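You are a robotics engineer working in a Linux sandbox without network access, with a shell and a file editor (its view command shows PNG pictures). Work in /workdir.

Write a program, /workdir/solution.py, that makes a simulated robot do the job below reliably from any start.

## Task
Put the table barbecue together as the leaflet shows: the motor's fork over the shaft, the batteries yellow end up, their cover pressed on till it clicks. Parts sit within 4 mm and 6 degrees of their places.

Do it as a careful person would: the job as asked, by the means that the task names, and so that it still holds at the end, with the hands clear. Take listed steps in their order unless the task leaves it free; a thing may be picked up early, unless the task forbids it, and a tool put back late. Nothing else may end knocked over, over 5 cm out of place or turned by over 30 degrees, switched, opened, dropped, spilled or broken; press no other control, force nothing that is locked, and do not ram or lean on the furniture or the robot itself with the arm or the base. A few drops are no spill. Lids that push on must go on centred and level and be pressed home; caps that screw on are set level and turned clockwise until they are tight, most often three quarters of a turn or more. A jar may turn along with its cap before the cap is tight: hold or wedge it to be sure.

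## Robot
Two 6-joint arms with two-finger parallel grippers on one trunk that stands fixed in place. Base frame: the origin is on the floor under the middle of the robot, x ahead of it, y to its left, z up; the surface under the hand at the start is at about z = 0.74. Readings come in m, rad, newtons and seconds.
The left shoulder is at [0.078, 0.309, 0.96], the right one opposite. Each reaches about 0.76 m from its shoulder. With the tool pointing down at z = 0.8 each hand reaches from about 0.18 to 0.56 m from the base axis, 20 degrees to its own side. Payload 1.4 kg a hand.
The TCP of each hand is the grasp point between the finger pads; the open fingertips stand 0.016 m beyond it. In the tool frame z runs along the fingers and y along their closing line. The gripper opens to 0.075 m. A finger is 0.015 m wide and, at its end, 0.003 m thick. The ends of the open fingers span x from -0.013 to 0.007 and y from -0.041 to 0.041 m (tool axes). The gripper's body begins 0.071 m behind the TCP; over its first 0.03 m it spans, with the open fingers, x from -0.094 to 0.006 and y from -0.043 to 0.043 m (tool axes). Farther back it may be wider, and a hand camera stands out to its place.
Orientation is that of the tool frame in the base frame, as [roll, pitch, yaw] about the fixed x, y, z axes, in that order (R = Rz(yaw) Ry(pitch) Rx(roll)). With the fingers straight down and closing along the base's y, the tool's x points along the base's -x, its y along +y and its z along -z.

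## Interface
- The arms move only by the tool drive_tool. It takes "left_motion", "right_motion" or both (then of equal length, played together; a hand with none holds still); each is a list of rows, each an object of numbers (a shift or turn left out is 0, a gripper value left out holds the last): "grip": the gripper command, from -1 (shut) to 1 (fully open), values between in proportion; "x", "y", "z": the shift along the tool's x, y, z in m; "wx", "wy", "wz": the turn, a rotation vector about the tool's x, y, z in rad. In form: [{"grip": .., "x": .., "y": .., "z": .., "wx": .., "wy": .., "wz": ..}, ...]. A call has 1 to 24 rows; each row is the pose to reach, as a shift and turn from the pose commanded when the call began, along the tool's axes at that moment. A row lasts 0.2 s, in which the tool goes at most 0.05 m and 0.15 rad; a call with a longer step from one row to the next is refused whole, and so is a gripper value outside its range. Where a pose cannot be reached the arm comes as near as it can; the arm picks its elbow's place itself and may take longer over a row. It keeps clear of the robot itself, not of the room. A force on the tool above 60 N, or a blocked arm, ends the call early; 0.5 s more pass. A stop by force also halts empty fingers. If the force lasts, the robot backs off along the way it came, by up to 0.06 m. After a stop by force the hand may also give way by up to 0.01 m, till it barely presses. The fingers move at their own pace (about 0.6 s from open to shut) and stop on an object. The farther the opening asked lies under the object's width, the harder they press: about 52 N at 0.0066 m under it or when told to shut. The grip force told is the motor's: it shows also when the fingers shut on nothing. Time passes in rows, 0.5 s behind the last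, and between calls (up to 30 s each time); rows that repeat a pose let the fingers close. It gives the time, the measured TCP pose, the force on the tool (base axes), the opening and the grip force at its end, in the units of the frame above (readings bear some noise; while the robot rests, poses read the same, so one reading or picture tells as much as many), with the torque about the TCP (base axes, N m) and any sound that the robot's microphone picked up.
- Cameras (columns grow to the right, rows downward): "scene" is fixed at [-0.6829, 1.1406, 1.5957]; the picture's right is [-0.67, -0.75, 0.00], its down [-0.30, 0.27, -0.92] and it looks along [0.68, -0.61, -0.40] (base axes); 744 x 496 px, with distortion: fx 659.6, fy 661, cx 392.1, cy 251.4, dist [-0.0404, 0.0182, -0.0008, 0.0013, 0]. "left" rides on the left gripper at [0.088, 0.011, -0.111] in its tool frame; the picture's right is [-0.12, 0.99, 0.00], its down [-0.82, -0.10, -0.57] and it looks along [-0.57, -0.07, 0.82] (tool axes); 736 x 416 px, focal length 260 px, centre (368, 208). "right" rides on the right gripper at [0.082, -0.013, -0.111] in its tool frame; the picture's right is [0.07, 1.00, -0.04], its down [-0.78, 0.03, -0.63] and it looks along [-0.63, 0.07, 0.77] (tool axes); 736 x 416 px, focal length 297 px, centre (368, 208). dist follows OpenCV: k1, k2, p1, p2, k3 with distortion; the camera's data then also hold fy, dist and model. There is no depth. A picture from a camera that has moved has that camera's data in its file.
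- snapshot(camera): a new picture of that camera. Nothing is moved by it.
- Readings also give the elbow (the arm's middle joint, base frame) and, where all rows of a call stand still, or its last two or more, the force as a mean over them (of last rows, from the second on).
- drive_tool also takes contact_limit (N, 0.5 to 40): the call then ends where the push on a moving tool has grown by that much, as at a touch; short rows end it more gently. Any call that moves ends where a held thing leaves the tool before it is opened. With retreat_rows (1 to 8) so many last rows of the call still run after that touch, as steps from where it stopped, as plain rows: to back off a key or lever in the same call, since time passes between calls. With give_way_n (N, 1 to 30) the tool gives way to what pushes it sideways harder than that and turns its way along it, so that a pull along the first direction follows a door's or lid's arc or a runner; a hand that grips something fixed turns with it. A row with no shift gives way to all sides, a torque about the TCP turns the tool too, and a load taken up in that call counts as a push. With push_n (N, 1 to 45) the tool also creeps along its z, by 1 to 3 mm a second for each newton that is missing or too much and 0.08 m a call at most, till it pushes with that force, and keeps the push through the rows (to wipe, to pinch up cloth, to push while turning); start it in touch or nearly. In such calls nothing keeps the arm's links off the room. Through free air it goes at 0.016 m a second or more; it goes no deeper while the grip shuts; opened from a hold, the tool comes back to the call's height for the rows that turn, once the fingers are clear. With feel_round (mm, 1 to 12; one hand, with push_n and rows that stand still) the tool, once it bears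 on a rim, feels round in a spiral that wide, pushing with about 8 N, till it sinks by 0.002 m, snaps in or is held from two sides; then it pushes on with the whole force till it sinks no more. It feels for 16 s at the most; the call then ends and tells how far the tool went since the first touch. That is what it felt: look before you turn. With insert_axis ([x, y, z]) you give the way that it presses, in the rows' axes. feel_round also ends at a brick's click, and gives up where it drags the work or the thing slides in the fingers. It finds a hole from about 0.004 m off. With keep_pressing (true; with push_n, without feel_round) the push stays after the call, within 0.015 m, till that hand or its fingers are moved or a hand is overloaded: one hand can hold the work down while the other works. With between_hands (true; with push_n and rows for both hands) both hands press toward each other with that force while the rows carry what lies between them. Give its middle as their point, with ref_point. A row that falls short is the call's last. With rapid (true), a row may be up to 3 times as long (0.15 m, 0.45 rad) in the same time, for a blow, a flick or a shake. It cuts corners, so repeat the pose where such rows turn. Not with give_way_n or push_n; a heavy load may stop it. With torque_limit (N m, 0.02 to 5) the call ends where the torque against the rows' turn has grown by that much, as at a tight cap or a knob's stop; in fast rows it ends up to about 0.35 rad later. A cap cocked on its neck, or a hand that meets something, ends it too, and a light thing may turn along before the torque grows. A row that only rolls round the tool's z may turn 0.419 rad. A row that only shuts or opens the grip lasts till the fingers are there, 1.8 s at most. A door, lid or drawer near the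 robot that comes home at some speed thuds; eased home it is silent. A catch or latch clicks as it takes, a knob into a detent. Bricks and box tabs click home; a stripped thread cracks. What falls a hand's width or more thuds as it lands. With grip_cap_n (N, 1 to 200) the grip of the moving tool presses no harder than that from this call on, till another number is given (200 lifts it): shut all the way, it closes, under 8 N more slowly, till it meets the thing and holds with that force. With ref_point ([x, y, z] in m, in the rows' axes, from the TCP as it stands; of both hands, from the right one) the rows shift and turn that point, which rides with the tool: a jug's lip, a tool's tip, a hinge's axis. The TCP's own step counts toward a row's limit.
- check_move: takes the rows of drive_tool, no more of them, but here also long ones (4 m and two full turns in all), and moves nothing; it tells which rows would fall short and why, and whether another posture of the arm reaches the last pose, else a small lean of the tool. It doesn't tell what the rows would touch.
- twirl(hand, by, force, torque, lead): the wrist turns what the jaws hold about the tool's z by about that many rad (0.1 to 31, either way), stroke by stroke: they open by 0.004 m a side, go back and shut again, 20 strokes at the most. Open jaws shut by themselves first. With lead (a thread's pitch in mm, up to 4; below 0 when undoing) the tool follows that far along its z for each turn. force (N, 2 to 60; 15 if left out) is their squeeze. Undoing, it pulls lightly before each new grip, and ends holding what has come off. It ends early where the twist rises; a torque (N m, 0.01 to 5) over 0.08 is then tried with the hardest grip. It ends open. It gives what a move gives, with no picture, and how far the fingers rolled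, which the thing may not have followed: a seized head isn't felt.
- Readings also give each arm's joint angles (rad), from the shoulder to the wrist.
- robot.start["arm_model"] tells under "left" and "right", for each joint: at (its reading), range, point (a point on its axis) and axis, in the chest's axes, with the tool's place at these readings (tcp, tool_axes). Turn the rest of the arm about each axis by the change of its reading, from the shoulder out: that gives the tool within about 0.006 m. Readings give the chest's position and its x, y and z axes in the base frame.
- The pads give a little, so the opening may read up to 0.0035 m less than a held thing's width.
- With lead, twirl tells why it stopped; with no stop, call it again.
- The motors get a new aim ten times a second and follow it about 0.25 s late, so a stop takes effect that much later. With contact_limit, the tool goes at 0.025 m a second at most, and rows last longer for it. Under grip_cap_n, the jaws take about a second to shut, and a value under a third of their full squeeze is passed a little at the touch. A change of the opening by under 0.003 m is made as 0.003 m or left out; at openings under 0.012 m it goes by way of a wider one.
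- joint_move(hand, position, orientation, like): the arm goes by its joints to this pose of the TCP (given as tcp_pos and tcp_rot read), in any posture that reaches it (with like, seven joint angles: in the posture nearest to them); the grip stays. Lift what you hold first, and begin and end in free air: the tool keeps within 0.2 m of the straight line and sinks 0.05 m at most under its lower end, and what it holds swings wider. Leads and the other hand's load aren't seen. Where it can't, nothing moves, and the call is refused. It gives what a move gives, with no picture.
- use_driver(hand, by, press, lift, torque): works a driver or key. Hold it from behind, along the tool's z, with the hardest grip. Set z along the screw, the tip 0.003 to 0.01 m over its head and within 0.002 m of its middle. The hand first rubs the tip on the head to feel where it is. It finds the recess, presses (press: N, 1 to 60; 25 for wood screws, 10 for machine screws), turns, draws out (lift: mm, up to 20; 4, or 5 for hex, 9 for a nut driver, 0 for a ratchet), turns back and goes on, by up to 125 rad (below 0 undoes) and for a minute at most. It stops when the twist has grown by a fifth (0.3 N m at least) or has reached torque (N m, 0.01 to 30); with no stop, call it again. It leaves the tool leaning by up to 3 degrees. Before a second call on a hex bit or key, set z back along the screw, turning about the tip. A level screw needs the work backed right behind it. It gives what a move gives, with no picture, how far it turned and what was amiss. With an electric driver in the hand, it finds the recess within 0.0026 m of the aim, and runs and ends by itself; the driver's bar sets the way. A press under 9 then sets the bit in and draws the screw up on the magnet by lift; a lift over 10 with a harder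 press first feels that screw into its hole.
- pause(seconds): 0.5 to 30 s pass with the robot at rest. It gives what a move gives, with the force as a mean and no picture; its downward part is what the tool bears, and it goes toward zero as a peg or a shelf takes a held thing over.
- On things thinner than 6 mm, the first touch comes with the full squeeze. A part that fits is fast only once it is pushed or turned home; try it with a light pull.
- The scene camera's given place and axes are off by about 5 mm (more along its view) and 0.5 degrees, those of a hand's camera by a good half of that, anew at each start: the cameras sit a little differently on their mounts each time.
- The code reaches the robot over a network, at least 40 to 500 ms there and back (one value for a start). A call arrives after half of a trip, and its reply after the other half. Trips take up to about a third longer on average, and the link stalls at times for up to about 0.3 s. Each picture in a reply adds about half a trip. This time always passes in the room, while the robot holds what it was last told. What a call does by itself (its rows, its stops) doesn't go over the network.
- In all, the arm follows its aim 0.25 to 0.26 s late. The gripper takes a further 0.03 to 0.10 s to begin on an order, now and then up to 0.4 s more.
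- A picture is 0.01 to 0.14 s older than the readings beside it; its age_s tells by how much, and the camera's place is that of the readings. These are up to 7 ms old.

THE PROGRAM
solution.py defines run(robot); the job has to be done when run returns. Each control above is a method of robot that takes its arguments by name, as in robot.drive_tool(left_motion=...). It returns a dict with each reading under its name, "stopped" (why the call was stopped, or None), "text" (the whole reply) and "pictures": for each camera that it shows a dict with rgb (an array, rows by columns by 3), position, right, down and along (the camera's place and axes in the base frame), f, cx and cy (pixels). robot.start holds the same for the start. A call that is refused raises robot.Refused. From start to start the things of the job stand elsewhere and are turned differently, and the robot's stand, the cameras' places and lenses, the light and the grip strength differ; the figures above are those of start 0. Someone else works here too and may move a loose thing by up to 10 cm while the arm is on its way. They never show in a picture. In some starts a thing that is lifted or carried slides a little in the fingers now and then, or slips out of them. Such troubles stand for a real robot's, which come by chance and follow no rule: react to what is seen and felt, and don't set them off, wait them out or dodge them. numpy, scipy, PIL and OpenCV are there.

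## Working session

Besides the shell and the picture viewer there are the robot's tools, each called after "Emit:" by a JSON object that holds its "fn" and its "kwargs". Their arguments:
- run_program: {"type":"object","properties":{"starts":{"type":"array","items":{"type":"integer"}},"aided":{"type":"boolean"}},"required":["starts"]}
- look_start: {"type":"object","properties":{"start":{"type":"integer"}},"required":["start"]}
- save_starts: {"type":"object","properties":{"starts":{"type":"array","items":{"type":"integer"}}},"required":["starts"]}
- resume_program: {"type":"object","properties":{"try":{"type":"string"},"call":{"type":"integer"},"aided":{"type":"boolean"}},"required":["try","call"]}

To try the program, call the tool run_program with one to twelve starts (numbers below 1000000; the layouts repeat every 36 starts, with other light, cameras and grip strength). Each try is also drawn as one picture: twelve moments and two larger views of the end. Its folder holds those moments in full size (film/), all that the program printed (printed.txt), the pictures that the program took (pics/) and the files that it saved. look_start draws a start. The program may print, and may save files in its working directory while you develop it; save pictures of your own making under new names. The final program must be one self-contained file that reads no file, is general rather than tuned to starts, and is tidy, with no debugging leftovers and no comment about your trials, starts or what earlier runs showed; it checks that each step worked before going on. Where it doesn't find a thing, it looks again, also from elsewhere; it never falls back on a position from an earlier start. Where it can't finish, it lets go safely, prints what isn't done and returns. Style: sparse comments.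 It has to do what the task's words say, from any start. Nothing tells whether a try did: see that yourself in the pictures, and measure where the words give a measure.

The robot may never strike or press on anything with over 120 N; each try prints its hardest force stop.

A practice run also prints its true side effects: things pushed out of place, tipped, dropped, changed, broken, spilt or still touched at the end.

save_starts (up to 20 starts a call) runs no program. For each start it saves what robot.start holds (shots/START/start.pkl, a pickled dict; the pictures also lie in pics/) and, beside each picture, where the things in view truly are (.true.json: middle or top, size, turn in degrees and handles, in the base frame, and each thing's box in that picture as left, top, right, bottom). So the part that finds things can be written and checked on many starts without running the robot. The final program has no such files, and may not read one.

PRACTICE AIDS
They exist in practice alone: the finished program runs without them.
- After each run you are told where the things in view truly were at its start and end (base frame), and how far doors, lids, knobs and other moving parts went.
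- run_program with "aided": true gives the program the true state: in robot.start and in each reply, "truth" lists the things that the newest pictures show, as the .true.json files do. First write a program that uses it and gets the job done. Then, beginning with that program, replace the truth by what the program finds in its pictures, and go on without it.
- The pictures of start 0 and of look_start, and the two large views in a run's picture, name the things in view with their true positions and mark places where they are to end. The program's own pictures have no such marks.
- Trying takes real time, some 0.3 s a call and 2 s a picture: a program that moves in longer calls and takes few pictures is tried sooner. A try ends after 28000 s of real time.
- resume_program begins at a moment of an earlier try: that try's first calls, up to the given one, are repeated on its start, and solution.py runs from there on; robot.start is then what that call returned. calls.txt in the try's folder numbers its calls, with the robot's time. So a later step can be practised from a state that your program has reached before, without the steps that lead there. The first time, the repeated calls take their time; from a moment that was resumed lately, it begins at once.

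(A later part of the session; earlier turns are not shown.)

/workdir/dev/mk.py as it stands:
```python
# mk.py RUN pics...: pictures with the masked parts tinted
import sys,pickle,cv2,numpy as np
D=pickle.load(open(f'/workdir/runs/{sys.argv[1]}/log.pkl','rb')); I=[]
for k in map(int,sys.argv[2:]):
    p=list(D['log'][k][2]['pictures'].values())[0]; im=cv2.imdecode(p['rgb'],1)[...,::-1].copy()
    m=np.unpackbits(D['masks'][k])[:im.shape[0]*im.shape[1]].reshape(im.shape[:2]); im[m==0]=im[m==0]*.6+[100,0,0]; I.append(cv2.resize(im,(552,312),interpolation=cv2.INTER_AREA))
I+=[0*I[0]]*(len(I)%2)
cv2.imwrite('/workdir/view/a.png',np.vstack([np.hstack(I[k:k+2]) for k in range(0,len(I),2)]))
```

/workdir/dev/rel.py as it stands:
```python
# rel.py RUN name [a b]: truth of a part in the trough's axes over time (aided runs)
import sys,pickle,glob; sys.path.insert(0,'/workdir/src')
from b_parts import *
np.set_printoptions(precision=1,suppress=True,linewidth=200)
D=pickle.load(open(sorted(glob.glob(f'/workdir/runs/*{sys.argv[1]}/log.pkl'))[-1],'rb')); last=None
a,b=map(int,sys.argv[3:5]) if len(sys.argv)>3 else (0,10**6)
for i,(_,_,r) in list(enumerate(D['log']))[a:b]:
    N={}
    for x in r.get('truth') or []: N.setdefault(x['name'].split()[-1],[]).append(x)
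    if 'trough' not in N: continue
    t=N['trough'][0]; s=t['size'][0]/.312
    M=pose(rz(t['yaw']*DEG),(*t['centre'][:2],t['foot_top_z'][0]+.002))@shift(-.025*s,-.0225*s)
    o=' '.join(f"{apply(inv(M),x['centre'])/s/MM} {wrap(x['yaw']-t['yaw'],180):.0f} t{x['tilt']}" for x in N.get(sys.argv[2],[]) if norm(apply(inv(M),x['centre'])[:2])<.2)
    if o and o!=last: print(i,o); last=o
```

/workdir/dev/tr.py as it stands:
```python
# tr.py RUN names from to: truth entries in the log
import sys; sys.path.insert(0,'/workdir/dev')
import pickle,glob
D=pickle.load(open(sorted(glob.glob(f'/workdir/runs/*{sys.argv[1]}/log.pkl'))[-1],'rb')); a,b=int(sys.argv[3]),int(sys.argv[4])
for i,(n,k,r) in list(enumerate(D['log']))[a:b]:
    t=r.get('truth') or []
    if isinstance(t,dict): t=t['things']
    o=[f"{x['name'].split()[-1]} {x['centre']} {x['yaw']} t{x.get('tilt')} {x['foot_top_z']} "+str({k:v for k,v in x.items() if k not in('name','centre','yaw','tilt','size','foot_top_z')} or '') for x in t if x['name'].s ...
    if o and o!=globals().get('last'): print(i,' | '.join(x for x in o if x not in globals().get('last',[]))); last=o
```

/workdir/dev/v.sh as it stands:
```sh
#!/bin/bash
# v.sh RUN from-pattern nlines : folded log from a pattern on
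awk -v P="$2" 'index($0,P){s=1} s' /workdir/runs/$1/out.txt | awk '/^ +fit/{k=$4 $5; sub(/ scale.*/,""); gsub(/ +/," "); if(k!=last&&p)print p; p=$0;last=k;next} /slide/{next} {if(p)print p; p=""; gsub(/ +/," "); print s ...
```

```bash
cd /workdir && cat src/b_parts.py
```

```text
from a_geom import *  # build: drop


# ---------------------------------------------------------------- the kit, at its nominal size

SIDES = (1, -1)
NOTCHES, SLOTS = np.outer((38.5, 46), np.arange(6) - 2.5)
TROUGH_FLOOR = np.transpose(combinations(np.arange(-100, 101, 25), np.arange(-50, 51, 25), 45)) * MM


def trough_solids():
    solids = walls(-120.6, 120.6, -72.3, 72.3, 45.4, 109.2, 2.8)
    solids += [box(-117.8, 117.8, -69.5, 69.5, 45.4, 47.7)]
    for sx in SIDES:
        for sy in SIDES:
            solids += [box(sx * 72.4, sx * 101.4, sy * 77.4, sy * 80.3, 79.5, 109.2),
                       box(sx * 72.4, sx * 75.4, sy * 72.3, sy * 77.4, 79.5, 109.2),
                       box(sx * 98.4, sx * 101.4, sy * 72.3, sy * 77.4, 79.5, 109.2),
                       rod((sx * 112.7, sy * 52.7, 45.4), (sx * 112.7, sy * 82.6, 2), 3.7,
                           rims=(0, 0)),
                       box(sx * 105.9, sx * 119.5, sy * 72.9, sy * 86.6, 0, 1)]
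        ends = sx * 120.6, sx * 126.5
        pin = sx * 123.4, 113.8
        solids += [rod((sx * 112.7, -78.6, 3), (sx * 112.7, 78.6, 3), 3, rims=(0, 0)),
                   box(*ends, 48.3, 121.3, 88.2, 106.9),
                   prism([(85.1, 106.9), (92.6, 106.9), (92.6, 114.2), (90, 119), (85.1, 119)],
                         0, *ends),
                   prism([(121.3, 106.9), (100.6, 106.9), (100.6, 114.2), (103.2, 119),
                          (121.3, 119)], 0, *ends),
                   rod((*pin, 119), (*pin, 158), 2.9, rims=(0, 0)),
                   rod((*pin, 148), (*pin, 150), 7.6),
                   rod((*pin, 158), (*pin, 165), 2.9, 1.2, rims=(0, 1))]
    solids += walls(139.1, 181.4, 60.9, 132, 67.9, 84.2, 2.95)
    return solids + [box(142, 178.5, 63.8, 129.1, 67.9, 71.3), box(120.6, 139.1, 59, 70, 61.6, 71.3)]


def grate_solids():
    """Most of the bars have no edges, lest they be taken for their neighbours."""
    bars = [box(x - 2.6, x + 2.6, -65.5, 65.5, 6.5, 9.8) for x in np.linspace(-111, 111, 14)]
    for bar in bars[1:4] + bars[5:9] + bars[10:-1]:
        bar.edges = bar.edges[:0]
    return ([box(-16.5, 16.5, -3.7, 3.7, 9.8, 39.8), box(-20.7, 20.7, -5.5, 5.5, 39.8, 54.4)]
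            + [box(-113.5, 113.5, s * 53.1, s * 58.7, 0, 6.5) for s in SIDES] + bars)


def rest_solids():
    def flank(x, side):
        return [(x + side * 3.4, 20), (x + side * 3.4, 29), (x + side * 8.2, 36.9)]

    teeth = [flank(a, 1) + flank(b, -1)[::-1] for a, b in zip(NOTCHES, NOTCHES[1:])]
    teeth += [flank(s * NOTCHES[-1], s) + [(s * 120.3, 36.9), (s * 120.3, 20)] for s in SIDES]
    return ([box(-120.3, 120.3, -1.7, 1.7, 0, 20)] + [prism(t, 1, -1.7, 1.7) for t in teeth]
            + [box(s * 76, s * 97.4, -1.7, 1.7, -27.2, 0) for s in SIDES])


def rest_rack_solids():
    return ([box(-105.7, 105.7, -43.4, 43.4, 0, 5.7), box(-105.7, 105.7, -18.6, 18.6, 5.7, 21.8)]
            + [box(-105.7, 105.7, s * 23.9, s * 43.4, 5.7, 21.8) for s in SIDES])


def turned(*sections):
    """Round sections along x, each as its two ends, their radii and which rims are sharp."""
    return [rod((a, 0, 0), (b, 0, 0), ra, rb, rims) for a, b, ra, rb, *rims in sections]


def shaft_solids():
    return turned((-137.7, -117, 2.5, 2.5, 1, 0), (-117, -113.5, 5, 6.05, 1, 0),
                  (-113.5, 113.5, 6.05, 6.05, 0, 0), (113.5, 117, 6.05, 5, 0, 1),
                  (117, 137.7, 2.5, 2.5, 0, 1))


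def cradle_solids():
    solids = [box(-96.3, 96.3, -17.3, 17.3, 0, 4.6)]
    for s in SIDES:
        solids += [box(s * 74.2, s * 89.4, -17.3, 17.3, 4.6, 14.1)]
        solids += [box(s * 74.2, s * 89.4, t * 7.7, t * 17.3, 14.1, 21.9) for t in SIDES]
    return solids


def motor_solids():
    return ([box(-17.2, 17.2, -31.5, 31.5, 0.6, 65), box(-27.8, -17.2, -8.6, 8.6, 44.5, 46.7)]
            + [box(-27.8, -17.2, s * 4.6, s * 8.6, 33, 44.5) for s in SIDES],
            rims(13, (0, 15.2, 65.1), (0, -15.2, 65.1)))


def battery_solids():
    return ([rod((0, 0, 0.2), (0, 0, 45.6), 12.3, rims=(1, 0)),
             rod((0, 0, 45.6), (0, 0, 46.5), 12.3, 11.4, rims=(0, 1))], rims(12.3, (0, 0, 32.3)))


def cover_solids():
    mouth = box(-17.8, 17.8, -32.2, 32.2, 0.1, 1).corners[:4]
    return [box(-20.6, 20.6, -35, 35, 0.2, 28.7)], [ring_edges(mouth)]


def spit_solids():
    return turned((-135.7, -120, 6.6, 8.7, 1, 0), (-120, -85, 8.7, 9.6, 0, 0),
                  (-85, -55.8, 9.6, 7, 0, 1), (-55.8, -41.7, 6.7, 6.7, 0, 1),
                  (-41.7, 119, 2.2, 2.2, 0, 0), (119, 131.8, 4.3, 4.3, 1, 0),
                  (131.8, 135.7, 12.8, 12.8, 1, 1))


def spit_rack_solids():
    blocks = list(zip([-143.9, *(SLOTS + 4)], [*(SLOTS - 4), 143.9]))
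    return ([box(s * 57.5, s * 72.8, -143.9, 143.9, 0, 21.2) for s in SIDES]
            + [box(s * 57.5, s * 72.8, *block, 21.2, 26.3) for s in SIDES for block in blocks]
            + [box(-57.5, 57.5, s * 129.7, s * 143.9, 0, 8.9) for s in SIDES])


def guard_solids():
    knob = [rod((0, 0, 2.8), (0, 0, 11.2), 5.2, rims=(1, 0)),
            rod((0, 0, 11.2), (0, 0, 23.2), 9.4, rims=(1, 0)),
            rod((0, 0, 23.2), (0, 0, 24.6), 9.4, 8, rims=(0, 1))]
    return [box(-133.7, 133.7, -20.1, 20.1, 0, 2.5)] + knob, rims(3.8, (123.3, 0, 2.5), (-123.3, 0, 2.5))


def leaflet_solids(size):
    """A board that leans back over its foot. Only the board has edges."""
    wedge = prism(size * np.array([(0, 1), (150, 261), (200, 0)]), 1, -210 * size, 210 * size)
    wedge.edges = ring_edges(wedge.corners[[0, 1, 4, 3]])
    return [wedge]


def rims(radius, *centres):
    return [ring_edges(circle(centre, UP, radius)) for centre in centres]


DOWN = np.diag([-1.0, 1.0, -1.0])
ALONG, ACROSS, AROUND = (0, 180), (90, -90), range(0, 360, 15)
ROLLS = (0, 12, -12, 25, -25, 40, -40)
RESCUE = 4.5  # the cost of a hold that is meant for fallen parts
PITCHES = (-30, -15, 0, 10, 20, 30, 40, 47, 52, 56, 60)
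FLAT, ALL_ROUND = range(46, 68, 2), range(-180, 180, 15)


def holds(point, headings, width, cost=0.0, pitches=PITCHES, lean=0):
    return [(*point, heading, pitch, width, cost, lean) for heading in headings for pitch in pitches]


def tip_holds(back, height, headings, width, cost):
    """Holds that fall short of a part's middle, for parts at the very end of the arm's reach."""
    return [row for heading in headings
            for row in holds(rz(heading * DEG) @ (-back, 0, height), [heading], width, cost, FLAT)]


class Holds:
    """Ways to grip a kind of part: the pads' middle, the tool's axes, the width and a cost."""

    def __init__(self, families):
        rows = np.reshape(sum(families, []), (-1, 8))
        heading, pitch, width, cost, lean = rows[:, 3:].T
        self.points, self.widths = rows[:, :3] * MM, width * MM
        self.axes = rx(lean * DEG) @ rz(heading * DEG) @ ry(-pitch * DEG) @ DOWN
        self.costs = cost + ((pitch / 40) ** 2 - pitch.clip(None, 0) / 40).clip(None, 2.5)
        self.usual = (heading % 45 == 0) & (pitch % 10 == 0) & (cost < 1.1)
        self.rows = rows  # dev


class Kind:
    """A kind of thing. `yaws` and `rolls` are the turns that leave it the same, `twins` those that
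    nearly do, and `lies` those that it can rest in. `lift` and `entry` tell how deep it sits in its
    rack and in its seat, `slack` how loosely, and `play` how far the jaws open past it. It counts
    as seen when the share `plain` of its edges is found."""

    def __init__(self, name, shape, yaws=ALONG, rolls=(0,), twins=(), lies=(np.eye(3),), holds=(),
                 lift=10, entry=0, slack=(1, 1), play=14, plain=0.4):
        self.name, self.shape, self.holds, self.plain = name, shape, Holds(holds), plain
        roll, yaw = combinations(rolls, yaws)
        self.turns, self.period = pose(rz(yaw * DEG) @ rx(roll * DEG)), 2 * np.pi / len(yaws)
        self.turn_costs = (roll != 0) * (2 + np.abs(roll) / 30)
        middle = shift(z=shape.middle[2])
        self.twins = [middle @ pose(twin) @ inv(middle) for twin in twins]
        self.lies = [pose(lie, -(shape.corners @ lie[2]).min() * UP) for lie in lies]
        self.lift, self.entry, self.play = lift * MM, entry * MM, play * MM
        self.slack = np.multiply(slack, MM)


QUARTER = np.pi / 2
TROUGH = Kind("trough", Shape(trough_solids()), (0,), play=9, plain=0.35, holds=(
    [holds((x, s * 70.9, 93), ALONG, 2.5, abs(x) / 150) for s in SIDES for x in (-45, 0, 45)]
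    + [holds((t * 87, s * 74.9, 95), ALONG, 10.8, 0.7) for s in SIDES for t in SIDES]
    + [holds((s * 119.2, y, 93), ACROSS, 2.5, 0.4) for s in SIDES for y in (-30, 15)]))
GRATE = Kind("grate", Shape(grate_solids()), entry=62, slack=(4, 4), plain=0.33,
             holds=[holds((0, 0, 46), ALONG, 11.6), holds((0, 0, 46), ACROSS, 42.4, 0.6),
                    holds((0, 0, 48), ACROSS, 42.4, 1, (-22, -8))])
REST = Kind("spit rest", Shape(rest_solids()), lies=[rx(QUARTER)], lift=22, entry=27, plain=0.3,
            holds=[holds((x, 0, 19), ALONG, 3.3, abs(x) / 60) for x in (-38.5, 0, 38.5)]
            + [holds((x, -s * 6, 18.45), ALONG, 37, RESCUE + abs(x) / 60, [0], s * 90)
               for x in (-38.5, 0, 38.5) for s in SIDES])
SHAFT = Kind("worm shaft", Shape(shaft_solids(), ragged=0.08), rolls=ROLLS, lift=14, entry=11, slack=(3, 1.4),
             play=9, plain=0.28,
             holds=[holds((x, 0, 2), ALONG, 13.4, abs(x) / 35 + 0.4 * (lean == 0), lean=lean)
                    for x in (-40, 0, 40) for lean in (0, -8)]
             + [holds((s * 80, 0, 2), ALONG, 13.4, RESCUE) for s in SIDES])
MOTOR = Kind("motor", Shape(*motor_solids(), 1.5), (0,), twins=[rz(np.pi), rx(np.pi), ry(np.pi)],
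             lies=[rx(k * QUARTER) for k in range(4)] + [ry(QUARTER), ry(-77 * DEG)], entry=12.5,
             holds=[holds((0, 0, 50), ALONG, 63.4), holds((0, 0, 58), ACROSS, 34.6, 0.4),
                    holds((0, 0, 33), ALONG, 63.4, RESCUE, ALL_ROUND),
                    holds((0, 0, 16), ACROSS, 34.6, RESCUE, [p for p in ALL_ROUND if abs(p) > 80])])
BATTERY = Kind("battery", Shape(*battery_solids(), 1.5), AROUND, twins=[ry(np.pi)],
               lies=[ry(k * QUARTER) for k in range(3)], entry=29.5,
               holds=[holds((0, 0, 40), AROUND, 25), tip_holds(4, 44, (0, 5, 10), 25, 2),
                      holds((0, 0, 27), [0], 25, RESCUE, ALL_ROUND)]
               + [holds((0, -3 * s, 23.3), [0], 46.5, RESCUE + 1, [0], 90 * s) for s in SIDES])
COVER = Kind("battery cover", Shape(*cover_solids(), 1.5), twins=[rx(np.pi)],
             lies=[np.eye(3), rx(QUARTER), ry(QUARTER)], entry=28,
             holds=[holds((0, 0, 17), ACROSS, 41.6), holds((0, 0, 21), ALONG, 70.5, 3),
                    tip_holds(14, 21, ACROSS, 41.6, 1.5), tip_holds(26, 22, ACROSS, 41.6, 2.5),
                    tip_holds(14, 22, ALONG, 70.5, 4.5),
                    holds((0, 0, 14.5), ACROSS, 41.6, RESCUE, ALL_ROUND),
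                    holds((0, 0, 14.5), [0], 70.5, RESCUE + 1, ALL_ROUND)]
             + [holds((-14, 0, 14.5), [0], 28.7, RESCUE, range(30, 151, 15), 90 * s) for s in SIDES])
SPIT = Kind("spit", Shape(spit_solids()), (0,), ROLLS, lift=14, entry=17, slack=(3, 1.2), play=6,
            holds=[holds((x, 0, 0), ALONG, 3.8, x / 100) for x in (0, 35)]
            + [holds((-80, 0, 0), ALONG, 18, 1), holds((80, 0, 0), ALONG, 3.8, RESCUE)])
GUARD = Kind("cog guard", Shape(*guard_solids()), lies=[np.eye(3), rx(116 * DEG)], entry=16, slack=(3.4, 2),
             holds=[holds((0, 0, 17), AROUND, 19.2), tip_holds(4, 21, AROUND, 19.2, 2)])
REST_RACK = Kind("rack of the rests", Shape(rest_rack_solids()))
CRADLE = Kind("cradle of the shaft", Shape(cradle_solids()))
SPIT_RACK = Kind("rack of the spits", Shape(spit_rack_solids()), (0,))
LEAFLETS = [Kind("leaflet", Shape(leaflet_solids(size), step=6), (0,), plain=0.72)
            for size in np.arange(0.86, 1.15, 0.02)]

# What each rack holds, where, and how loosely.
STOCK = {REST_RACK: [(REST, (0, s * 21.2, 31.8), sigmas(2, 1.5, 0.5, 3, 0.2, 0.4)) for s in SIDES],
         CRADLE: [(SHAFT, (0, 0, 21.9), sigmas(2, 0.8, 0.5, 0, 0.2, 0.4))],
         SPIT_RACK: [(SPIT, (-37.9, y, 23.5), sigmas(2, 1.2, 0.7, 0, 0.3, 0.6)) for y in SLOTS]}

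# The leaflet's steps, with each part's seat in the trough's axes: its place and its turn.
STEPS = ([(GRATE, (0, 0, 47.7), 0)]
         + [(REST, (0, s * 74.85, 110.5), 0) for s in SIDES]
         + [(SHAFT, (0.8, 96.6, 110.6), 0), (MOTOR, (160.25, 96.45, 72.1), 0)]
         + [(BATTERY, (160.25, 96.45 + s * 15.2, 107.6), 0) for s in SIDES]
         + [(COVER, (160.1, 97, 131), 0)]
         + [(SPIT, (x, -38.7, 133.6), 90) for x in NOTCHES[::-1]]
         + [(GUARD, (0, 113.8, 150.6), 0)])
```

```bash
cd /workdir && for s in 153 154 155 156 157 158 159; do echo -n "$s: "; head -1 runs/034_start$s/printed.txt | cut -c1-700; done; W=150 X='down' dev/v.sh 034_start157 "NOTE grate:l5" 36; python dev/rel.py 034_start157 grate 40 152 | tr -s ' ' | tr '\n' ';' | cut -c1-1800
```

```text
153: grate:r1@-15 drag:r14/14>-167 grate:l14@10 c c rest:r35@0 rest:r37@20 slid19 shaft:r79@0 c motor:r15@20 battery:r79@0 cover:r16@30 x x press6! spit:l2@0 c spit:l2@0 spit:l3@10 guard:r79@0 The barbecue is put together. 2108s
154: grate:l12@-15 x x slid10 c drag:l6/6>-131 grate:l2@0 rest:r38@30 rest:r37@20 slid4 shaft:r81@20 motor:r14@10 battery:r35@0 battery:r187@-30 slid-4 x x ? cover:r5@30 press22! spit:l2@0 c spit:l2@0 c spit:l2@0 c c spit:l2@0 c spit:l2@0 c guard:r104@30 The barbecue is put together. 1958s
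155: grate:r27@30 slid1 c c c slid5 drag:r16/16>-173 grate:r15@20 c rest:r36@10 rest:r37@20 shaft:r79@0 motor:r24@0 battery:r82@30 battery:r194@47 cover:r16@30 press28! spit:l3@10 spit:l4@20 spit:l5@30 [spit LOST #517] found[10 26 29 -2  0 -1] spit:l5@30 slid-3 c c c spit:l6@40 guard:r113@10 The barbecue is put together. 1842s
156: grate:r6@40 drag:r21/21>-170 grate:r15@20 rest:r36@10 rest:r38@30 slid21 [spit rest LOST #178] found[ 1  6 30  1  1  0] rest:r38@30 shaft:r79@0 motor:r13@0 battery:r79@0 battery:r214@30 cover:r13@0 press34! spit:l3@10 c c spit:l3@10 spit:l4@20 spit:l5@30 slid-3 x x c c c spit:l6@40 guard:r124@10 The barbecue is put together. 1950s
157: drag:r12/12>-74 grate:l5@30 slid-3 x x x x x x x x x x x x x x x x [grate does not go into its seat #151] back grate:r28@40 [right arm finds no free way #174] back grate:l7@47 [trough LOST #203] found[109  40  -1   0   0  -3] slid1 [left arm was stopped #223] back [left arm finds no free way #223] back [left arm finds no free way #223] Not done: grate, spit rest, spit rest, worm shaft, motor, battery, battery, battery cover, spit, spit, spit, spit, spit, spit, cog guard, the cover's click. 1229s
158: grate:r16@30 drag:r12/12>-166 grate:r14@10 c rest:r36@10 slid7 slid10 rest:r37@20 [spit rest has moved #173] rest:r37@20 shaft:r79@0 ? motor:r35@0 [motor LOST #244] found[  78    9    0    0    0 -177] motor:r35@0 battery:r93@30 pullbattery cover[-0.4  1.2 -0.7 -1.2 -0.4 -1.5][-0.08  0.07 -0.  ] cover:r2@0 press34! spit:l3@10 c spit:l3@10 c c spit:l3@10 spit:l4@20 c spit:l5@30 c c c guard:r124@10 The barbecue is put together. 1955s
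159: grate:r16@30 c drag:r16/16>-174 grate:r14@10 rest:r36@10 rest:r37@20 shaft:r79@0 x x c c motor:r35@0 x x x x x x x battery:r79@0 battery:r194@47 pullbattery cover[ 0.   1.2 -0.6 -1.4 -0.4 -2. ][-0.15  0.   -0.  ] cover:r13@0 press22! spit:l2@0 c c c spit:l2@0 spit:l3@10 spit:l4@20 c spit:l6@40 guard:r102@10 The barbecue is put together. 1990s
NOTE grate:l5@30 55
 fit 774 pic 56 grate 0.64/1937 d [-1. -3.2 -0.1 0.4 0.2 -0.4]
 fit 776 pic 59 grate 0.58/2236 d [-1.6 -1.5 0.5 -0.1 -0. -0.4]
 width 0.0117 miss [-0.31 -0.03 -0.94 0.37 0.04 -0.43]
 offset [-1.85 4.22 -0.9 -1.02 -0.6 0.48]
 fit 777 pic 62 grate 0.47/2608 d [ 2.8 1.7 -0.1 0.2 -1. -0.1]
 fit 815 pic 64 grate 0.47/2605 d [-0.1 0.1 0. 0.1 0. 0. ]
STATE 65
 TIGHT -0.64 at 4/27 all 11 noload 28 arms 334 trough 11 [-0.78 0.51 0.23 -1.2 -0.37 -0.71] [-0.44 0.82 -0.73 -0.52 -0.41 -0.8 ]
 fit 817 pic 67 trough 0.51/841 d [ 4.6 -4.5 0. 0. -0. 1.8]
 fit 874 pic 67 grate 0.16/2579 d [ 0.3 -0.3 0.2 1.5 0.2 -0.1]
NOTE slid-3 68
 fit 876 pic 67 grate 0.39/2608 d [ 0.1 0.1 -0.6 -1.7 0.6 0.7]
 over [-0. -0.] [-1.66 -2.59 74.5 -0.34 0.39 0.03] miss [-2.56 0.51 -0.75 0.26 0.45 0.02] [-4.2 1.2 -8.2]
 fit 878 pic 69 trough 0.46/791 d [ 2. 0.6 -0.1 0.1 -0. -1.1]
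 fit 935 pic 69 grate 0.27/2589 d [0.1 0. 0.8 0. 0.6 0.3]
NOTE slid-3 70
 fit 937 pic 69 grate 0.37/2599 d [ 0.4 -0.3 -3.4 -0.4 0.5 0.3]
 over [-0. -0.] [ 0.71 -0.56 69.92 -0.14 -0.29 -0.09] miss [-0.26 -0.56 -0.2 -0.31 0.04 -0.11] [ 1.7 0.1 -6.5]
 over [-0. -0.] [ 0.64 -0.7 65.45 -0.23 -0.29 -0.08] miss [-0.34 -0.53 -0.68 -0.34 0.12 -0.11] [ 5.1 -3.4 -4. ]
NOTE x 74
 over [-0.89 1.78] [-1.02 0.09 69.46 -0.53 0.02 -0.02] miss [-1.21 -0.26 -0.74 -0.14 0.51 -0.05] [ 9.5 -4.7 -4.7]
 over [-0.89 1.78] [-1.59 1.46 66.28 -0.22 0.23 -0.1 ] miss [-0.3 0.48 0.08 0.15 0.27 -0.11] [ 6.6 -2.5 -5.6]
NOTE x 78
 fit 939 pic 79 trough 0.46/711 d [ 4.8 0.8 0.6 0.1 -0. 0. ]
 fit 977 pic 79 grate 0.37/2587 d [ 0.8 -0.4 -2.7 1.4 0.9 -0. ]
 over [1.78 1.78] [ 1.95 2.42 72.55 0.19 0.07 -0.07] miss [ 0.45 -0.02 1.68 0.12 -0.17 -0.06] [-1.5 1. -5.9]
 over [1.78 1.78] [ 1.4 1.89 65.36 0.02 0.12 -0.06] miss [ 0. 0.23 -1.58 0.12 0.02 -0.05] [ 4.4 -1.9 -3.4]
NOTE x 84
 over [-1.78 -1.78] [-1.91 -1.64 69.33 -0.09 0.06 0.04] miss [ 0.15 0.09 -1.61 0.02 0.11 0.04] [11.1 -5.4 -4.4]
 over [-1.78 -1.78] [-2.39 -2.06 65.99 -0.19 0.11 -0.01] miss [-0.27 0.44 -0.95 0.05 0.21 -0.02] [ 3.9 -3. -4.9]
NOTE x 89
 fit 979 pic 90 trough 0.51/840 d [ 0.3 -0.8 0.3 -0.1 -0.1 -0. ]
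 fit 1017 pic 90 grate 0.40/2596 d [-0.1 0.2 0.2 -0. 0.2 -0.1]
 over [ 0.89 -2.67] [ 0.6 -2.3 70.78 -0.13 0.16 -0.16] miss [ 0.39 0.31 -0.13 0.12 0.15 -0.16] [ 9. -4.1 -5. ]
 over [ 0.89 -2.67] [ 0.73 -2.71 65.42 0.01 0.03 0.07] miss [-0.08 0.06 -1.5 0.03 0.01 0.07] [ 6.4 -2.7 -6. ]
42 [ 1.4 -185.1 28.4] -16 t0;43 [ 14.5 -179.2 28.4] -14 t0;61 [ 15.8 -174.5 28.4] -14 t0;63 [ 7.4 -175.3 37.2] -14 t2;65 [ 12.7 -170.7 46. ] -14 t2;66 [-11.4 4. 148.7] -1 t3;68 [ -0.3 6.7 145.7] 0 t2;70 [ 2.5 5.8 138.9] 0 t2;71 [ 3.5 5.6 134. ] 0 t2;72 [ 3.7 6.5 134. ] 0 t2;73 [ 4. 7.4 133. ] 0 t2;74 [ 3.2 4.6 144.8] 0 t2;75 [ 2.2 4.9 137.9] 0 t2;76 [ 1.6 6.1 135. ] 0 t2;77 [ 3.1 7.7 134. ] 0 t1;78 [ 2.8 6.8 147.7] 0 t1;80 [ 3.4 8.7 142.8] 0 t2;81 [ 4.6 9.3 135. ] 0 t2;82 [ 4.6 9.3 134. ] 0 t1;83 [ 3.7 9.6 134. ] 0 t1;84 [ 4.3 8.4 145.7] 0 t1;85 [ 1.6 6.1 137.9] 0 t2;86 [ 1.6 6.1 135.9] 0 t2;87 [ 3.4 8.7 133. ] 0 t1;89 [ 1.9 7.1 144.8] 0 t1;91 [ 3.5 5.6 139.9] 0 t2;92 [ 3.7 6.5 135. ] 0 t1;93 [ 3.7 6.5 134. ] 0 t1;95 [ 4.7 6.2 146.7] 0 t1;96 [ 5.9 6.9 142.8] 0 t1;97 [ 10.4 11.6 138.9] 0 t0;99 [ 5.9 6.9 148.7] 0 t1;101 [ 6.8 6.6 141.8] 0 t1;102 [ 8.3 8.2 140.8] 0 t1;103 [ 11.4 11.3 138.9] 0 t0;104 [ 6.8 6.6 149.6] 0 t1;105 [ 5.6 5.9 142.8] 0 t2;106 [ 8.3 8.2 140.8] 0 t1;107 [ 10.1 10.7 138.9] 0 t0;108 [ 6.5 5.6 150.6] 0 t1;110 [ 6.2 7.8 145.7] 0 t1;111 [ 7.7 9.4 141.8] 0 t1;112 [ 10.1 10.7 139.9] 0 t0;113 [ 6.8 6.6 149.6] 0 t1;114 [ 1.9 7.1 141.8] 0 t2;115 [ 2.2 8. 139.9] 0 t2;116 [ 1.5 9.2 136.9] 0 t2;117 [ 3.7 9.6 134. ] 0 t1;118 [ 3.7 9.6 133. ] 0 t1;119 [ 0.9 7.4 150.6] 0 t2;121 [ 2.7 9.9 142.8] 0 t2;122 [ 4. 10.5 141.8] 0 t2;123 [ 2.7 9.9 135.9] 0 t2;124 [ 4.9 10.2 135. ] 0 t2;125 [ 4.9 10.2 134. ] 0 t1;126 [ 3.7 9.6 151.6] 0 t1;127 [ 5. 7.1 142.8] 0 t2;128 [ 7.7 9.4 141.8] 0 t1;129 [ 11.1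 10.4 139.9] 0 t0;130 [ 5.9 6.9 150.6] 0 t1;132 [ 5.6 5.9 145.7] 0 t2;133 [ 7.7 9.4 141.8] -1 t1;134 [ 10.1 10.7 139.9] -1 t1;135 [ 4.7 6.2 151.6] -1 t1;136 [ 3.7 6.5 143.8] -1 t2;137 [ 4. 7.4 139.9] -1 t2;138 [ 3.4 8.7 137.9] -1 t2;139 [ 3.4 8.7 135. ] -1 t2;141 [ 2.2 8. 151.6] -1
```

```bash
cd /workdir && python dev/mk.py 034_start157 62 64 67 69; cat dev/vz.py | head -40; python dev/tr.py 034_start157 trough 28 155 | cut -c1-70 | tr '\n' ';' | cut -c1-1500; echo; W=150 X='down' dev/v.sh 034_start157 "NOTE drag" 22
```

```text
import sys; sys.path.insert(0,'/workdir/src'); sys.path.insert(0,'/workdir/dev')
from c_view import *
from mont import mont
np.set_printoptions(precision=3,suppress=True,linewidth=170)
def campose(p):
    u,_,v=np.linalg.svd(np.c_[p['right'],p['down'],p['along']]); return pose(u@v,p['position'])
def tcp(r,h): return pose(Rotation.from_euler('xyz',r[h+'_tcp_rot']).as_matrix(),r[h+'_tcp_pos'])
def draw(view,items,scale,z=2,flip=True,label='',occl=True,crop=None):
    im=cv2.resize(view.rgb[...,::-1],None,fx=z,fy=z,interpolation=cv2.INTER_CUBIC)
    allp=[]
    for k,(sh,at) in enumerate(items):
        idx,pts,ln=visible_edges(view,sh,at,scale,[o for j,o in enumerate(items) if j!=k] if occl else [],3000)
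        if not len(idx): continue
        _,_,w,_=match(view,at[None],pts,sh.tangent[idx],ln,0.8)
        px=view.project(apply(at,pts))[0]; allp.append(px)
        for p,ww in zip(px,w[0]):
            cv2.circle(im,tuple((((p+0.5)*z-0.5)*16).astype(int)),14 if z>1.2 else 4,(0,255,0) if ww>0.3 else (255,0,255),-1,cv2.LINE_AA,4)
    if crop is not None and allp:
        c=(allp[0].min(0)+allp[0].max(0))/2*z; w,h=crop
        x=int(np.clip(c[0]-w/2,0,max(0,im.shape[1]-w))); y=int(np.clip(c[1]-h/2,0,max(0,im.shape[0]-h))); im=im[y:y+h,x:x+w]
    im=np.ascontiguousarray(im[::-1,::-1] if flip else im)
    cv2.putText(im,label,(5,18),0,0.55,(255,255,0),2)
    return im
28 trough [0.735, -0.023, 0.827] -3.0 t0 [0.741, 0.913] ;41 trough [0.674, -0.023, 0.827] -34.0 t0 [0.741, 0.913] ;42 trough [0.556, 0.017, 0.827] -73.0 t0 [0.741, 0.913] ;43 trough [0.548, 0.021, 0.827] -75.0 t0 [0.741, 0.913] ;66 trough [0.549, 0.019, 0.827] -73.0 t0 [0.741, 0.913] ;

NOTE drag:r12/12>-74 32
 fit 766 pic 35 trough 0.63/2828 d [-0.4 5.5 4.4 1.5 0.1 0.2]
 fit 768 pic 38 trough 0.54/1012 d [-0.5 1.6 -0.2 -0.1 -0.1 0.1]
 width 0.0029 miss [-0.35 0.63 0.82 0.43 -0.01 0.37]
 fit 770 pic 49 trough 0.56/1719 d [ 4.3 -1.2 -2. -0.2 0.5 0.1]
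STATE 49
 cost 1.0 1.0
 fit 772 pic 54 trough 0.63/1568 d [-2.9 -3.5 -3.8 0.7 0.6 -0.7]
NOTE grate:l5@30 55
 fit 774 pic 56 grate 0.64/1937 d [-1. -3.2 -0.1 0.4 0.2 -0.4]
 fit 776 pic 59 grate 0.58/2236 d [-1.6 -1.5 0.5 -0.1 -0. -0.4]
 width 0.0117 miss [-0.31 -0.03 -0.94 0.37 0.04 -0.43]
 offset [-1.85 4.22 -0.9 -1.02 -0.6 0.48]
 fit 777 pic 62 grate 0.47/2608 d [ 2.8 1.7 -0.1 0.2 -1. -0.1]
 fit 815 pic 64 grate 0.47/2605 d [-0.1 0.1 0. 0.1 0. 0. ]
STATE 65
 TIGHT -0.64 at 4/27 all 11 noload 28 arms 334 trough 11 [-0.78 0.51 0.23 -1.2 -0.37 -0.71] [-0.44 0.82 -0.73 -0.52 -0.41 -0.8 ]
 fit 817 pic 67 trough 0.51/841 d [ 4.6 -4.5 0. 0. -0. 1.8]
 fit 874 pic 67 grate 0.16/2579 d [ 0.3 -0.3 0.2 1.5 0.2 -0.1]
NOTE slid-3 68
 fit 876 pic 67 grate 0.39/2608 d [ 0.1 0.1 -0.6 -1.7 0.6 0.7]
 over [-0. -0.] [-1.66 -2.59 74.5 -0.34 0.39 0.03] miss [-2.56 0.51 -0.75 0.26 0.45 0.02] [-4.2 1.2 -8.2]
```

View /workdir/view/a.png

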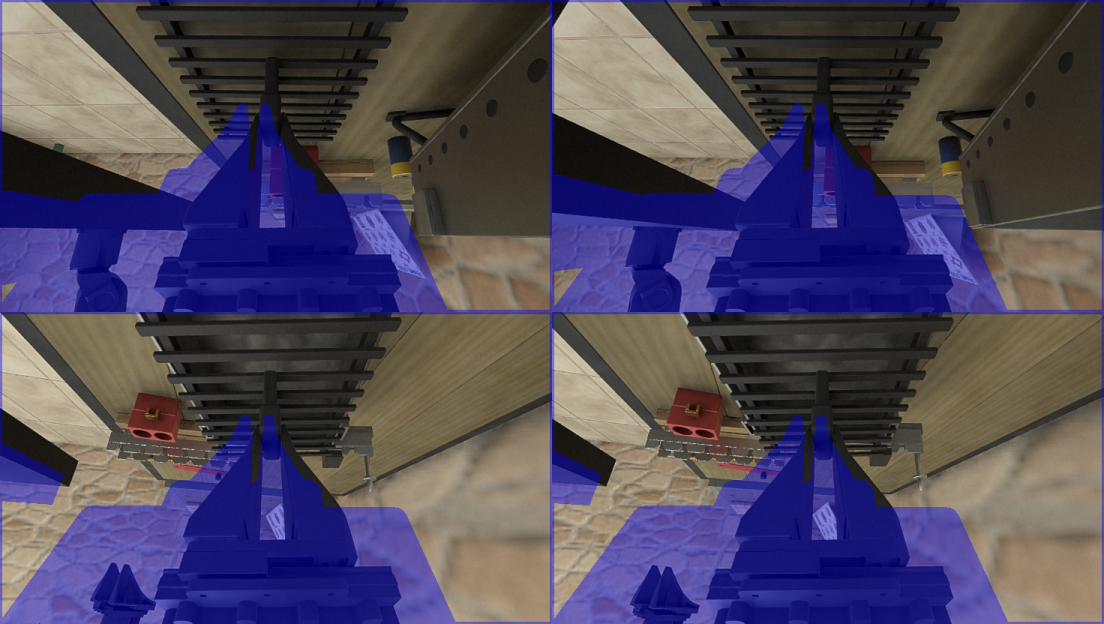

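```bash
cd /workdir && cat dev/rp.py; cat /tmp/sw.py | head -30; cat src/c_view.py | sed -n 95,258p
```

```text
# replay of logged replies into the current build (python dev/build.py hook r0 first)
import sys; sys.path.insert(0,'/workdir')
import solution as S, builtins
from solution import *
P=builtins.print
class Done(Exception): pass
class Replay:
    class Refused(Exception): pass
    def __init__(s,log,i,end): s.log,s.i,s.end=log,i,end
    def __getattr__(s,n):
        def f(**k):
            s.i+=1
            if s.i>s.end or s.log[s.i][0]!=n: raise Done(f'{s.i} {n}')
            r=dict(s.log[s.i][2])
            if 'refused' in r: raise s.Refused(r['refused'])
            r['pictures']={c:{**p,'rgb':cv2.imdecode(p['rgb'],1)} for c,p in r['pictures'].items()}
            return r
        return f
def opened(run):
    return pickle.load(open(f'/workdir/runs/{run}/log.pkl','rb'))['log'],sorted(pickle.load(open(f'/workdir/runs/{run}/states.pkl','rb')))
def true_of(log,i,thing):
    T=[x for x in log[i][2].get('truth') or [] if x['name'].split()[-1]==thing.kind.name.split()[-1]]
    m=apply(thing.body[1],thing.kind.shape.middle)
    return min(T,key=lambda x:norm(m-x['centre'])) if T else None
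import sys; sys.path.insert(0,'/workdir/dev')
from rp import *
for f in sorted(glob.glob('/workdir/runs/0[23][289]_*/out.txt')):
    run=f.split('/')[3]; ev=[int(l.split()[-1])-1 for l in open(f) if l.startswith('NOTE swivel')]
    if not ev: continue
    log,st=opened(run); seen=set()
    for i in ev:
        a=max(k for k in st if k<i)
        if a in seen: continue
        seen.add(a); R=Replay(log,a,i); job=load_state(R,run,a)
        old=Room.mind_swivel
        def sw(self,view,thing):
            if R.i<i: return old(self,view,thing)
            pads, doubt = thing.parent.at @ shift(z=PAD), sigmas(1, 0, 1, 0, 1.5, 0)
            A=np.arange(-24,25,4); F=self.fits(view,thing,pads@pose(ry(A*DEG))@inv(pads)@thing.at,10,doubt)
            G=self.fits(view,thing,shift(z=np.arange(0,-17,-2)*MM)@thing.at,10,doubt)
            k=np.argmax([x.evidence for x in F]); j=np.argmax([x.evidence for x in G]); t=true_of(log,i,thing); d=lambda x:f'{x.score:.2f}/{x.evidence:.0f} dz{(apply(x.at,thing.kind.shape.middle*self.scale)[2]-t["centre"][2])/MM:.0f} t{np.arccos(x.at[2,2])/DEG:.0f}'
            P(run,i,thing.kind.name,'true tilt',t['tilt'],'| now',d(G[0]),'| swivel',A[k],d(F[k]),'| slide',2*j,d(G[j]),flush=True); raise Done('ok')
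        Room.mind_swivel=sw
        try: job.act()
        except Done as e:
            if str(e)!='ok': P(run,i,'diverged',e)
        Room.mind_swivel=old
        pixels, depth = self.project(points)
        return (self.clear[self.index(pixels)] > 0) & (depth > 0.02)

    def blank(self, corners, margin=0):
        """Leaves out the part of the picture that a convex body covers."""
        depth = self.project(corners)[1] - 0.015
        i, j = np.nonzero((depth > 0)[:, None] & (depth <= 0))
        cuts = corners[i] + (corners[j] - corners[i]) * (depth[i] / (depth[i] - depth[j]))[:, None]
        pixels = self.project(np.r_[corners[depth > 0], cuts])[0]
        if len(pixels):
            hull = cv2.convexHull(np.rint(pixels).astype(np.int32))
            cv2.fillConvexPoly(self.clear, hull, 0)
            if margin:
                cv2.polylines(self.clear, [hull], True, 0, 2 * margin)

    def blank_balls(self, centres, radii):
        for pixel, depth, radius in zip(*self.project(centres), radii):
            if depth > radius:
                cv2.circle(self.clear, np.rint(pixel).astype(int), int(self.f * radius / depth), 0, -1)


def between(image, pixels):
    low = np.floor(pixels).astype(int)
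    (x, y), (u, v) = low.T, (pixels - low).T
    return ((image[y, x] * (1 - u) + image[y, x + 1] * u) * (1 - v)
            + (image[y + 1, x] * (1 - u) + image[y + 1, x + 1] * u) * v)


def thinned(index, most):
    step = max(1.0, len(index) / most)
    return index[np.arange(0, len(index) - 0.5, step).astype(int)], step


def visible_edges(view, shape, at, scale, others=(), most=500):
    """Indices and places of the shape's edge points that nothing hides."""
    eye = apply(inv(at), view.eye) / scale
    points = shape.outline(eye)
    index, sparse = thinned(np.nonzero(view.shows(apply(at, points * scale)))[0], 4 * most)
    index = index[~shape.hides(eye, points[index])]
    for other, other_at in others:
        into = inv(other_at)
        start, ends = apply(into, view.eye), apply(into @ at, points[index] * scale)
        near = norm(np.cross(unit(ends - start), other.middle - start), axis=1) < other.extent
        if near.any():
            near[near] = other.hides(start, ends[near], 0.4 * MM)
            index = index[~near]
    index, sparser = thinned(index, most)
    return index, points[index] * scale, shape.length[index] * scale * sparse * sparser


def match(view, poses, points, tangents, lengths, width):
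    """For many poses at once: the edge points' misses in pixels, slopes, weights and lengths."""
    if view.nearest is None:
        view.find_edges()
    seen = inv(view.camera) @ poses
    axes = seen[:, :3, :3].transpose(0, 2, 1)
    arm, tangent = points @ axes, tangents @ axes
    p = arm + seen[:, None, :3, 3]
    depth = np.maximum(p[..., 2:], 0.01)
    flat = p[..., :2] / depth
    along = tangent[..., :2] - flat * tangent[..., 2:]
    stretch = np.hypot(along[..., 0], along[..., 1]) + 1e-9
    nx, ny = -along[..., 1] / stretch, along[..., 0] / stretch
    pixels = view.f * flat + view.centre
    direction = np.rint(np.arctan2(ny, nx) * BINS / np.pi).astype(int) % BINS
    found = view.nearest[(direction, *view.index(pixels))]
    gap = view.edge[found] - pixels
    miss = gap[..., 0] * nx + gap[..., 1] * ny
    aside = gap[..., 0] * ny - gap[..., 1] * nx
    weight = view.strength[found] * np.exp(-0.5 * ((miss / width) ** 2 + (aside / (width + 1)) ** 2))
    zoom = view.f / depth[..., 0]
    push = np.stack([nx, ny, -nx * flat[..., 0] - ny * flat[..., 1]], -1) * zoom[..., None]
    slope = np.concatenate([push, np.cross(arm, push)], -1) @ both(view.camera[:3, :3]).T
    return miss, slope, weight, lengths * stretch * zoom


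class Fit:
    """A fitted pose, how well the picture fixes it, and the share of its edges that were found."""

    def __init__(self, at, information=np.zeros((6, 6)), pull=np.zeros(6), score=0.0, length=0.0):
        self.at, self.information, self.pull = at, information, pull
        self.score, self.length, self.evidence = score, length, (score - 0.25) * length

    def over(self, score):
        return bool(self.length > 50 and self.score > score)


PER_PIXEL = 0.15
SCATTER = np.random.default_rng(0).normal(size=(600, 6)).clip(-2.2, 2.2)
SCATTER[0] = 0


def fit_shape(view, shape, guess, spread, scale, others=(), tries=60):
    """Fits the shape's edges from many starts around a guess whose covariance is `spread`."""
    spread = spread + np.eye(6) * 1e-10
    prior = block_diag(inv(spread), 1)  # a seventh value swells the round solids
    twists = np.c_[SCATTER[:tries] @ np.linalg.cholesky(spread).T, np.zeros(tries)]
    stages = [(130, (5, 4, 3, 2, 1.5)), (300, (1.5, 1.2, 1)), (700, (1, 0.8, 0.7, 0.7))]
    at = guess
    for (most, widths), keep in zip(stages, (max(4, tries // 8), 1, 1)):
        index, points, lengths = visible_edges(view, shape, at, scale, others, most)
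        if len(index) < 8:
            return Fit(guess)
        swell = shape.ragged * (points - shape.points[index] * scale)
        for width in widths:
            poses = nudged(guess, twists[:, :6])
            miss, slope, weight, length = match(view, poses, points + twists[:, 6:, None] * swell,
                                                shape.tangent[index], lengths, width)
            slope = np.dstack([slope, (slope[..., :3] @ poses[:, :3, :3] * swell).sum(-1)])
            weighted = (slope * (weight * length * PER_PIXEL / max(1, width) ** 2)[..., None])
            information = weighted.mT @ slope
            pull = (weighted * miss[..., None]).sum(1)
            score = (weight * length).sum(1) / length.sum(1)
            merit = (score * np.clip(np.median(length.sum(1)) / 12, 12, 60)
                     - 0.25 * ((twists @ prior) * twists).sum(1))
            twists = twists + np.linalg.solve(information + prior,
                                              (pull - twists @ prior)[..., None])[..., 0]
        order = np.argsort(-merit)[:keep]
        best = order[0]
        twists, at = twists[order], poses[best]
    known = np.c_[information[best], pull[best]]
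    known = known[:6] - np.outer(known[:6, 6], known[6]) / (known[6, 6] + 1)
    return Fit(at, known[:, :6], known[:, 7], score[best], length[best].sum())


ASPECTS = unit(np.array([p for p in product(range(-2, 3), repeat=3) if 2 in np.abs(p)]))


@cache
def sketch(shape, aspect):
    """A few edge points and their directions, spread evenly over the shape as seen from one side."""
    eye = shape.middle + 0.45 * ASPECTS[aspect]
    points = shape.outline(eye)
    lengths = shape.length * norm(np.cross(shape.tangent, ASPECTS[aspect]), axis=1)
    along = np.cumsum(lengths * ~shape.hides(eye, points))
    index = np.searchsorted(along, along[-1] * (np.arange(48) + 0.5) / 48)
    return np.float32(points[index].T), np.float32(shape.tangent[index].T)


def sweep(view, unexplained, shape, poses, scale):
    """For a great many poses: how much speaks for each, and the share of it that is in sight."""
    if view.hints is None:
        view.find_hints()
    middles = apply(poses, shape.middle[None] * scale)[:, 0]
    pixels, depth = view.project(middles)
    inside = np.nonzero((depth > 0.1) & (np.abs(pixels - view.centre) < view.centre + 20).all(1))[0]
    seen = np.float32(inv(view.camera) @ poses[inside])[:, :3]
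    aspects = (((view.eye - middles[inside])[:, None] @ poses[inside, :3, :3])[:, 0] @ ASPECTS.T).argmax(1)
    result = np.zeros((2, len(poses)))
    for aspect in np.unique(aspects):
        points, tangents = sketch(shape, aspect)
        group = np.nonzero(aspects == aspect)[0]
        for some in np.array_split(group, len(group) // 2000 + 1):
            axes = seen[some, :, :3].reshape(-1, 3)
            p = (axes @ (points * np.float32(scale))).reshape(len(some), 3, -1) + seen[some, :, 3:]
            t = (axes @ tangents).reshape(p.shape)
            flat = p[:, :2] / np.maximum(p[:, 2:], 0.01)
            along = t[:, :2] - flat * t[:, 2:]
            direction = np.rint(np.arctan2(along[:, 0], -along[:, 1]) * (BINS / np.pi)).astype(int)
            row, col = view.index(view.f * flat.mT + np.float32(view.centre))
            counts = unexplained[row, col]
            hints = view.hints[direction % BINS, row // 2, col // 2]
            result[:, inside[some]] = (hints * counts).mean(1) / 100, counts.mean(1)
    return result
```

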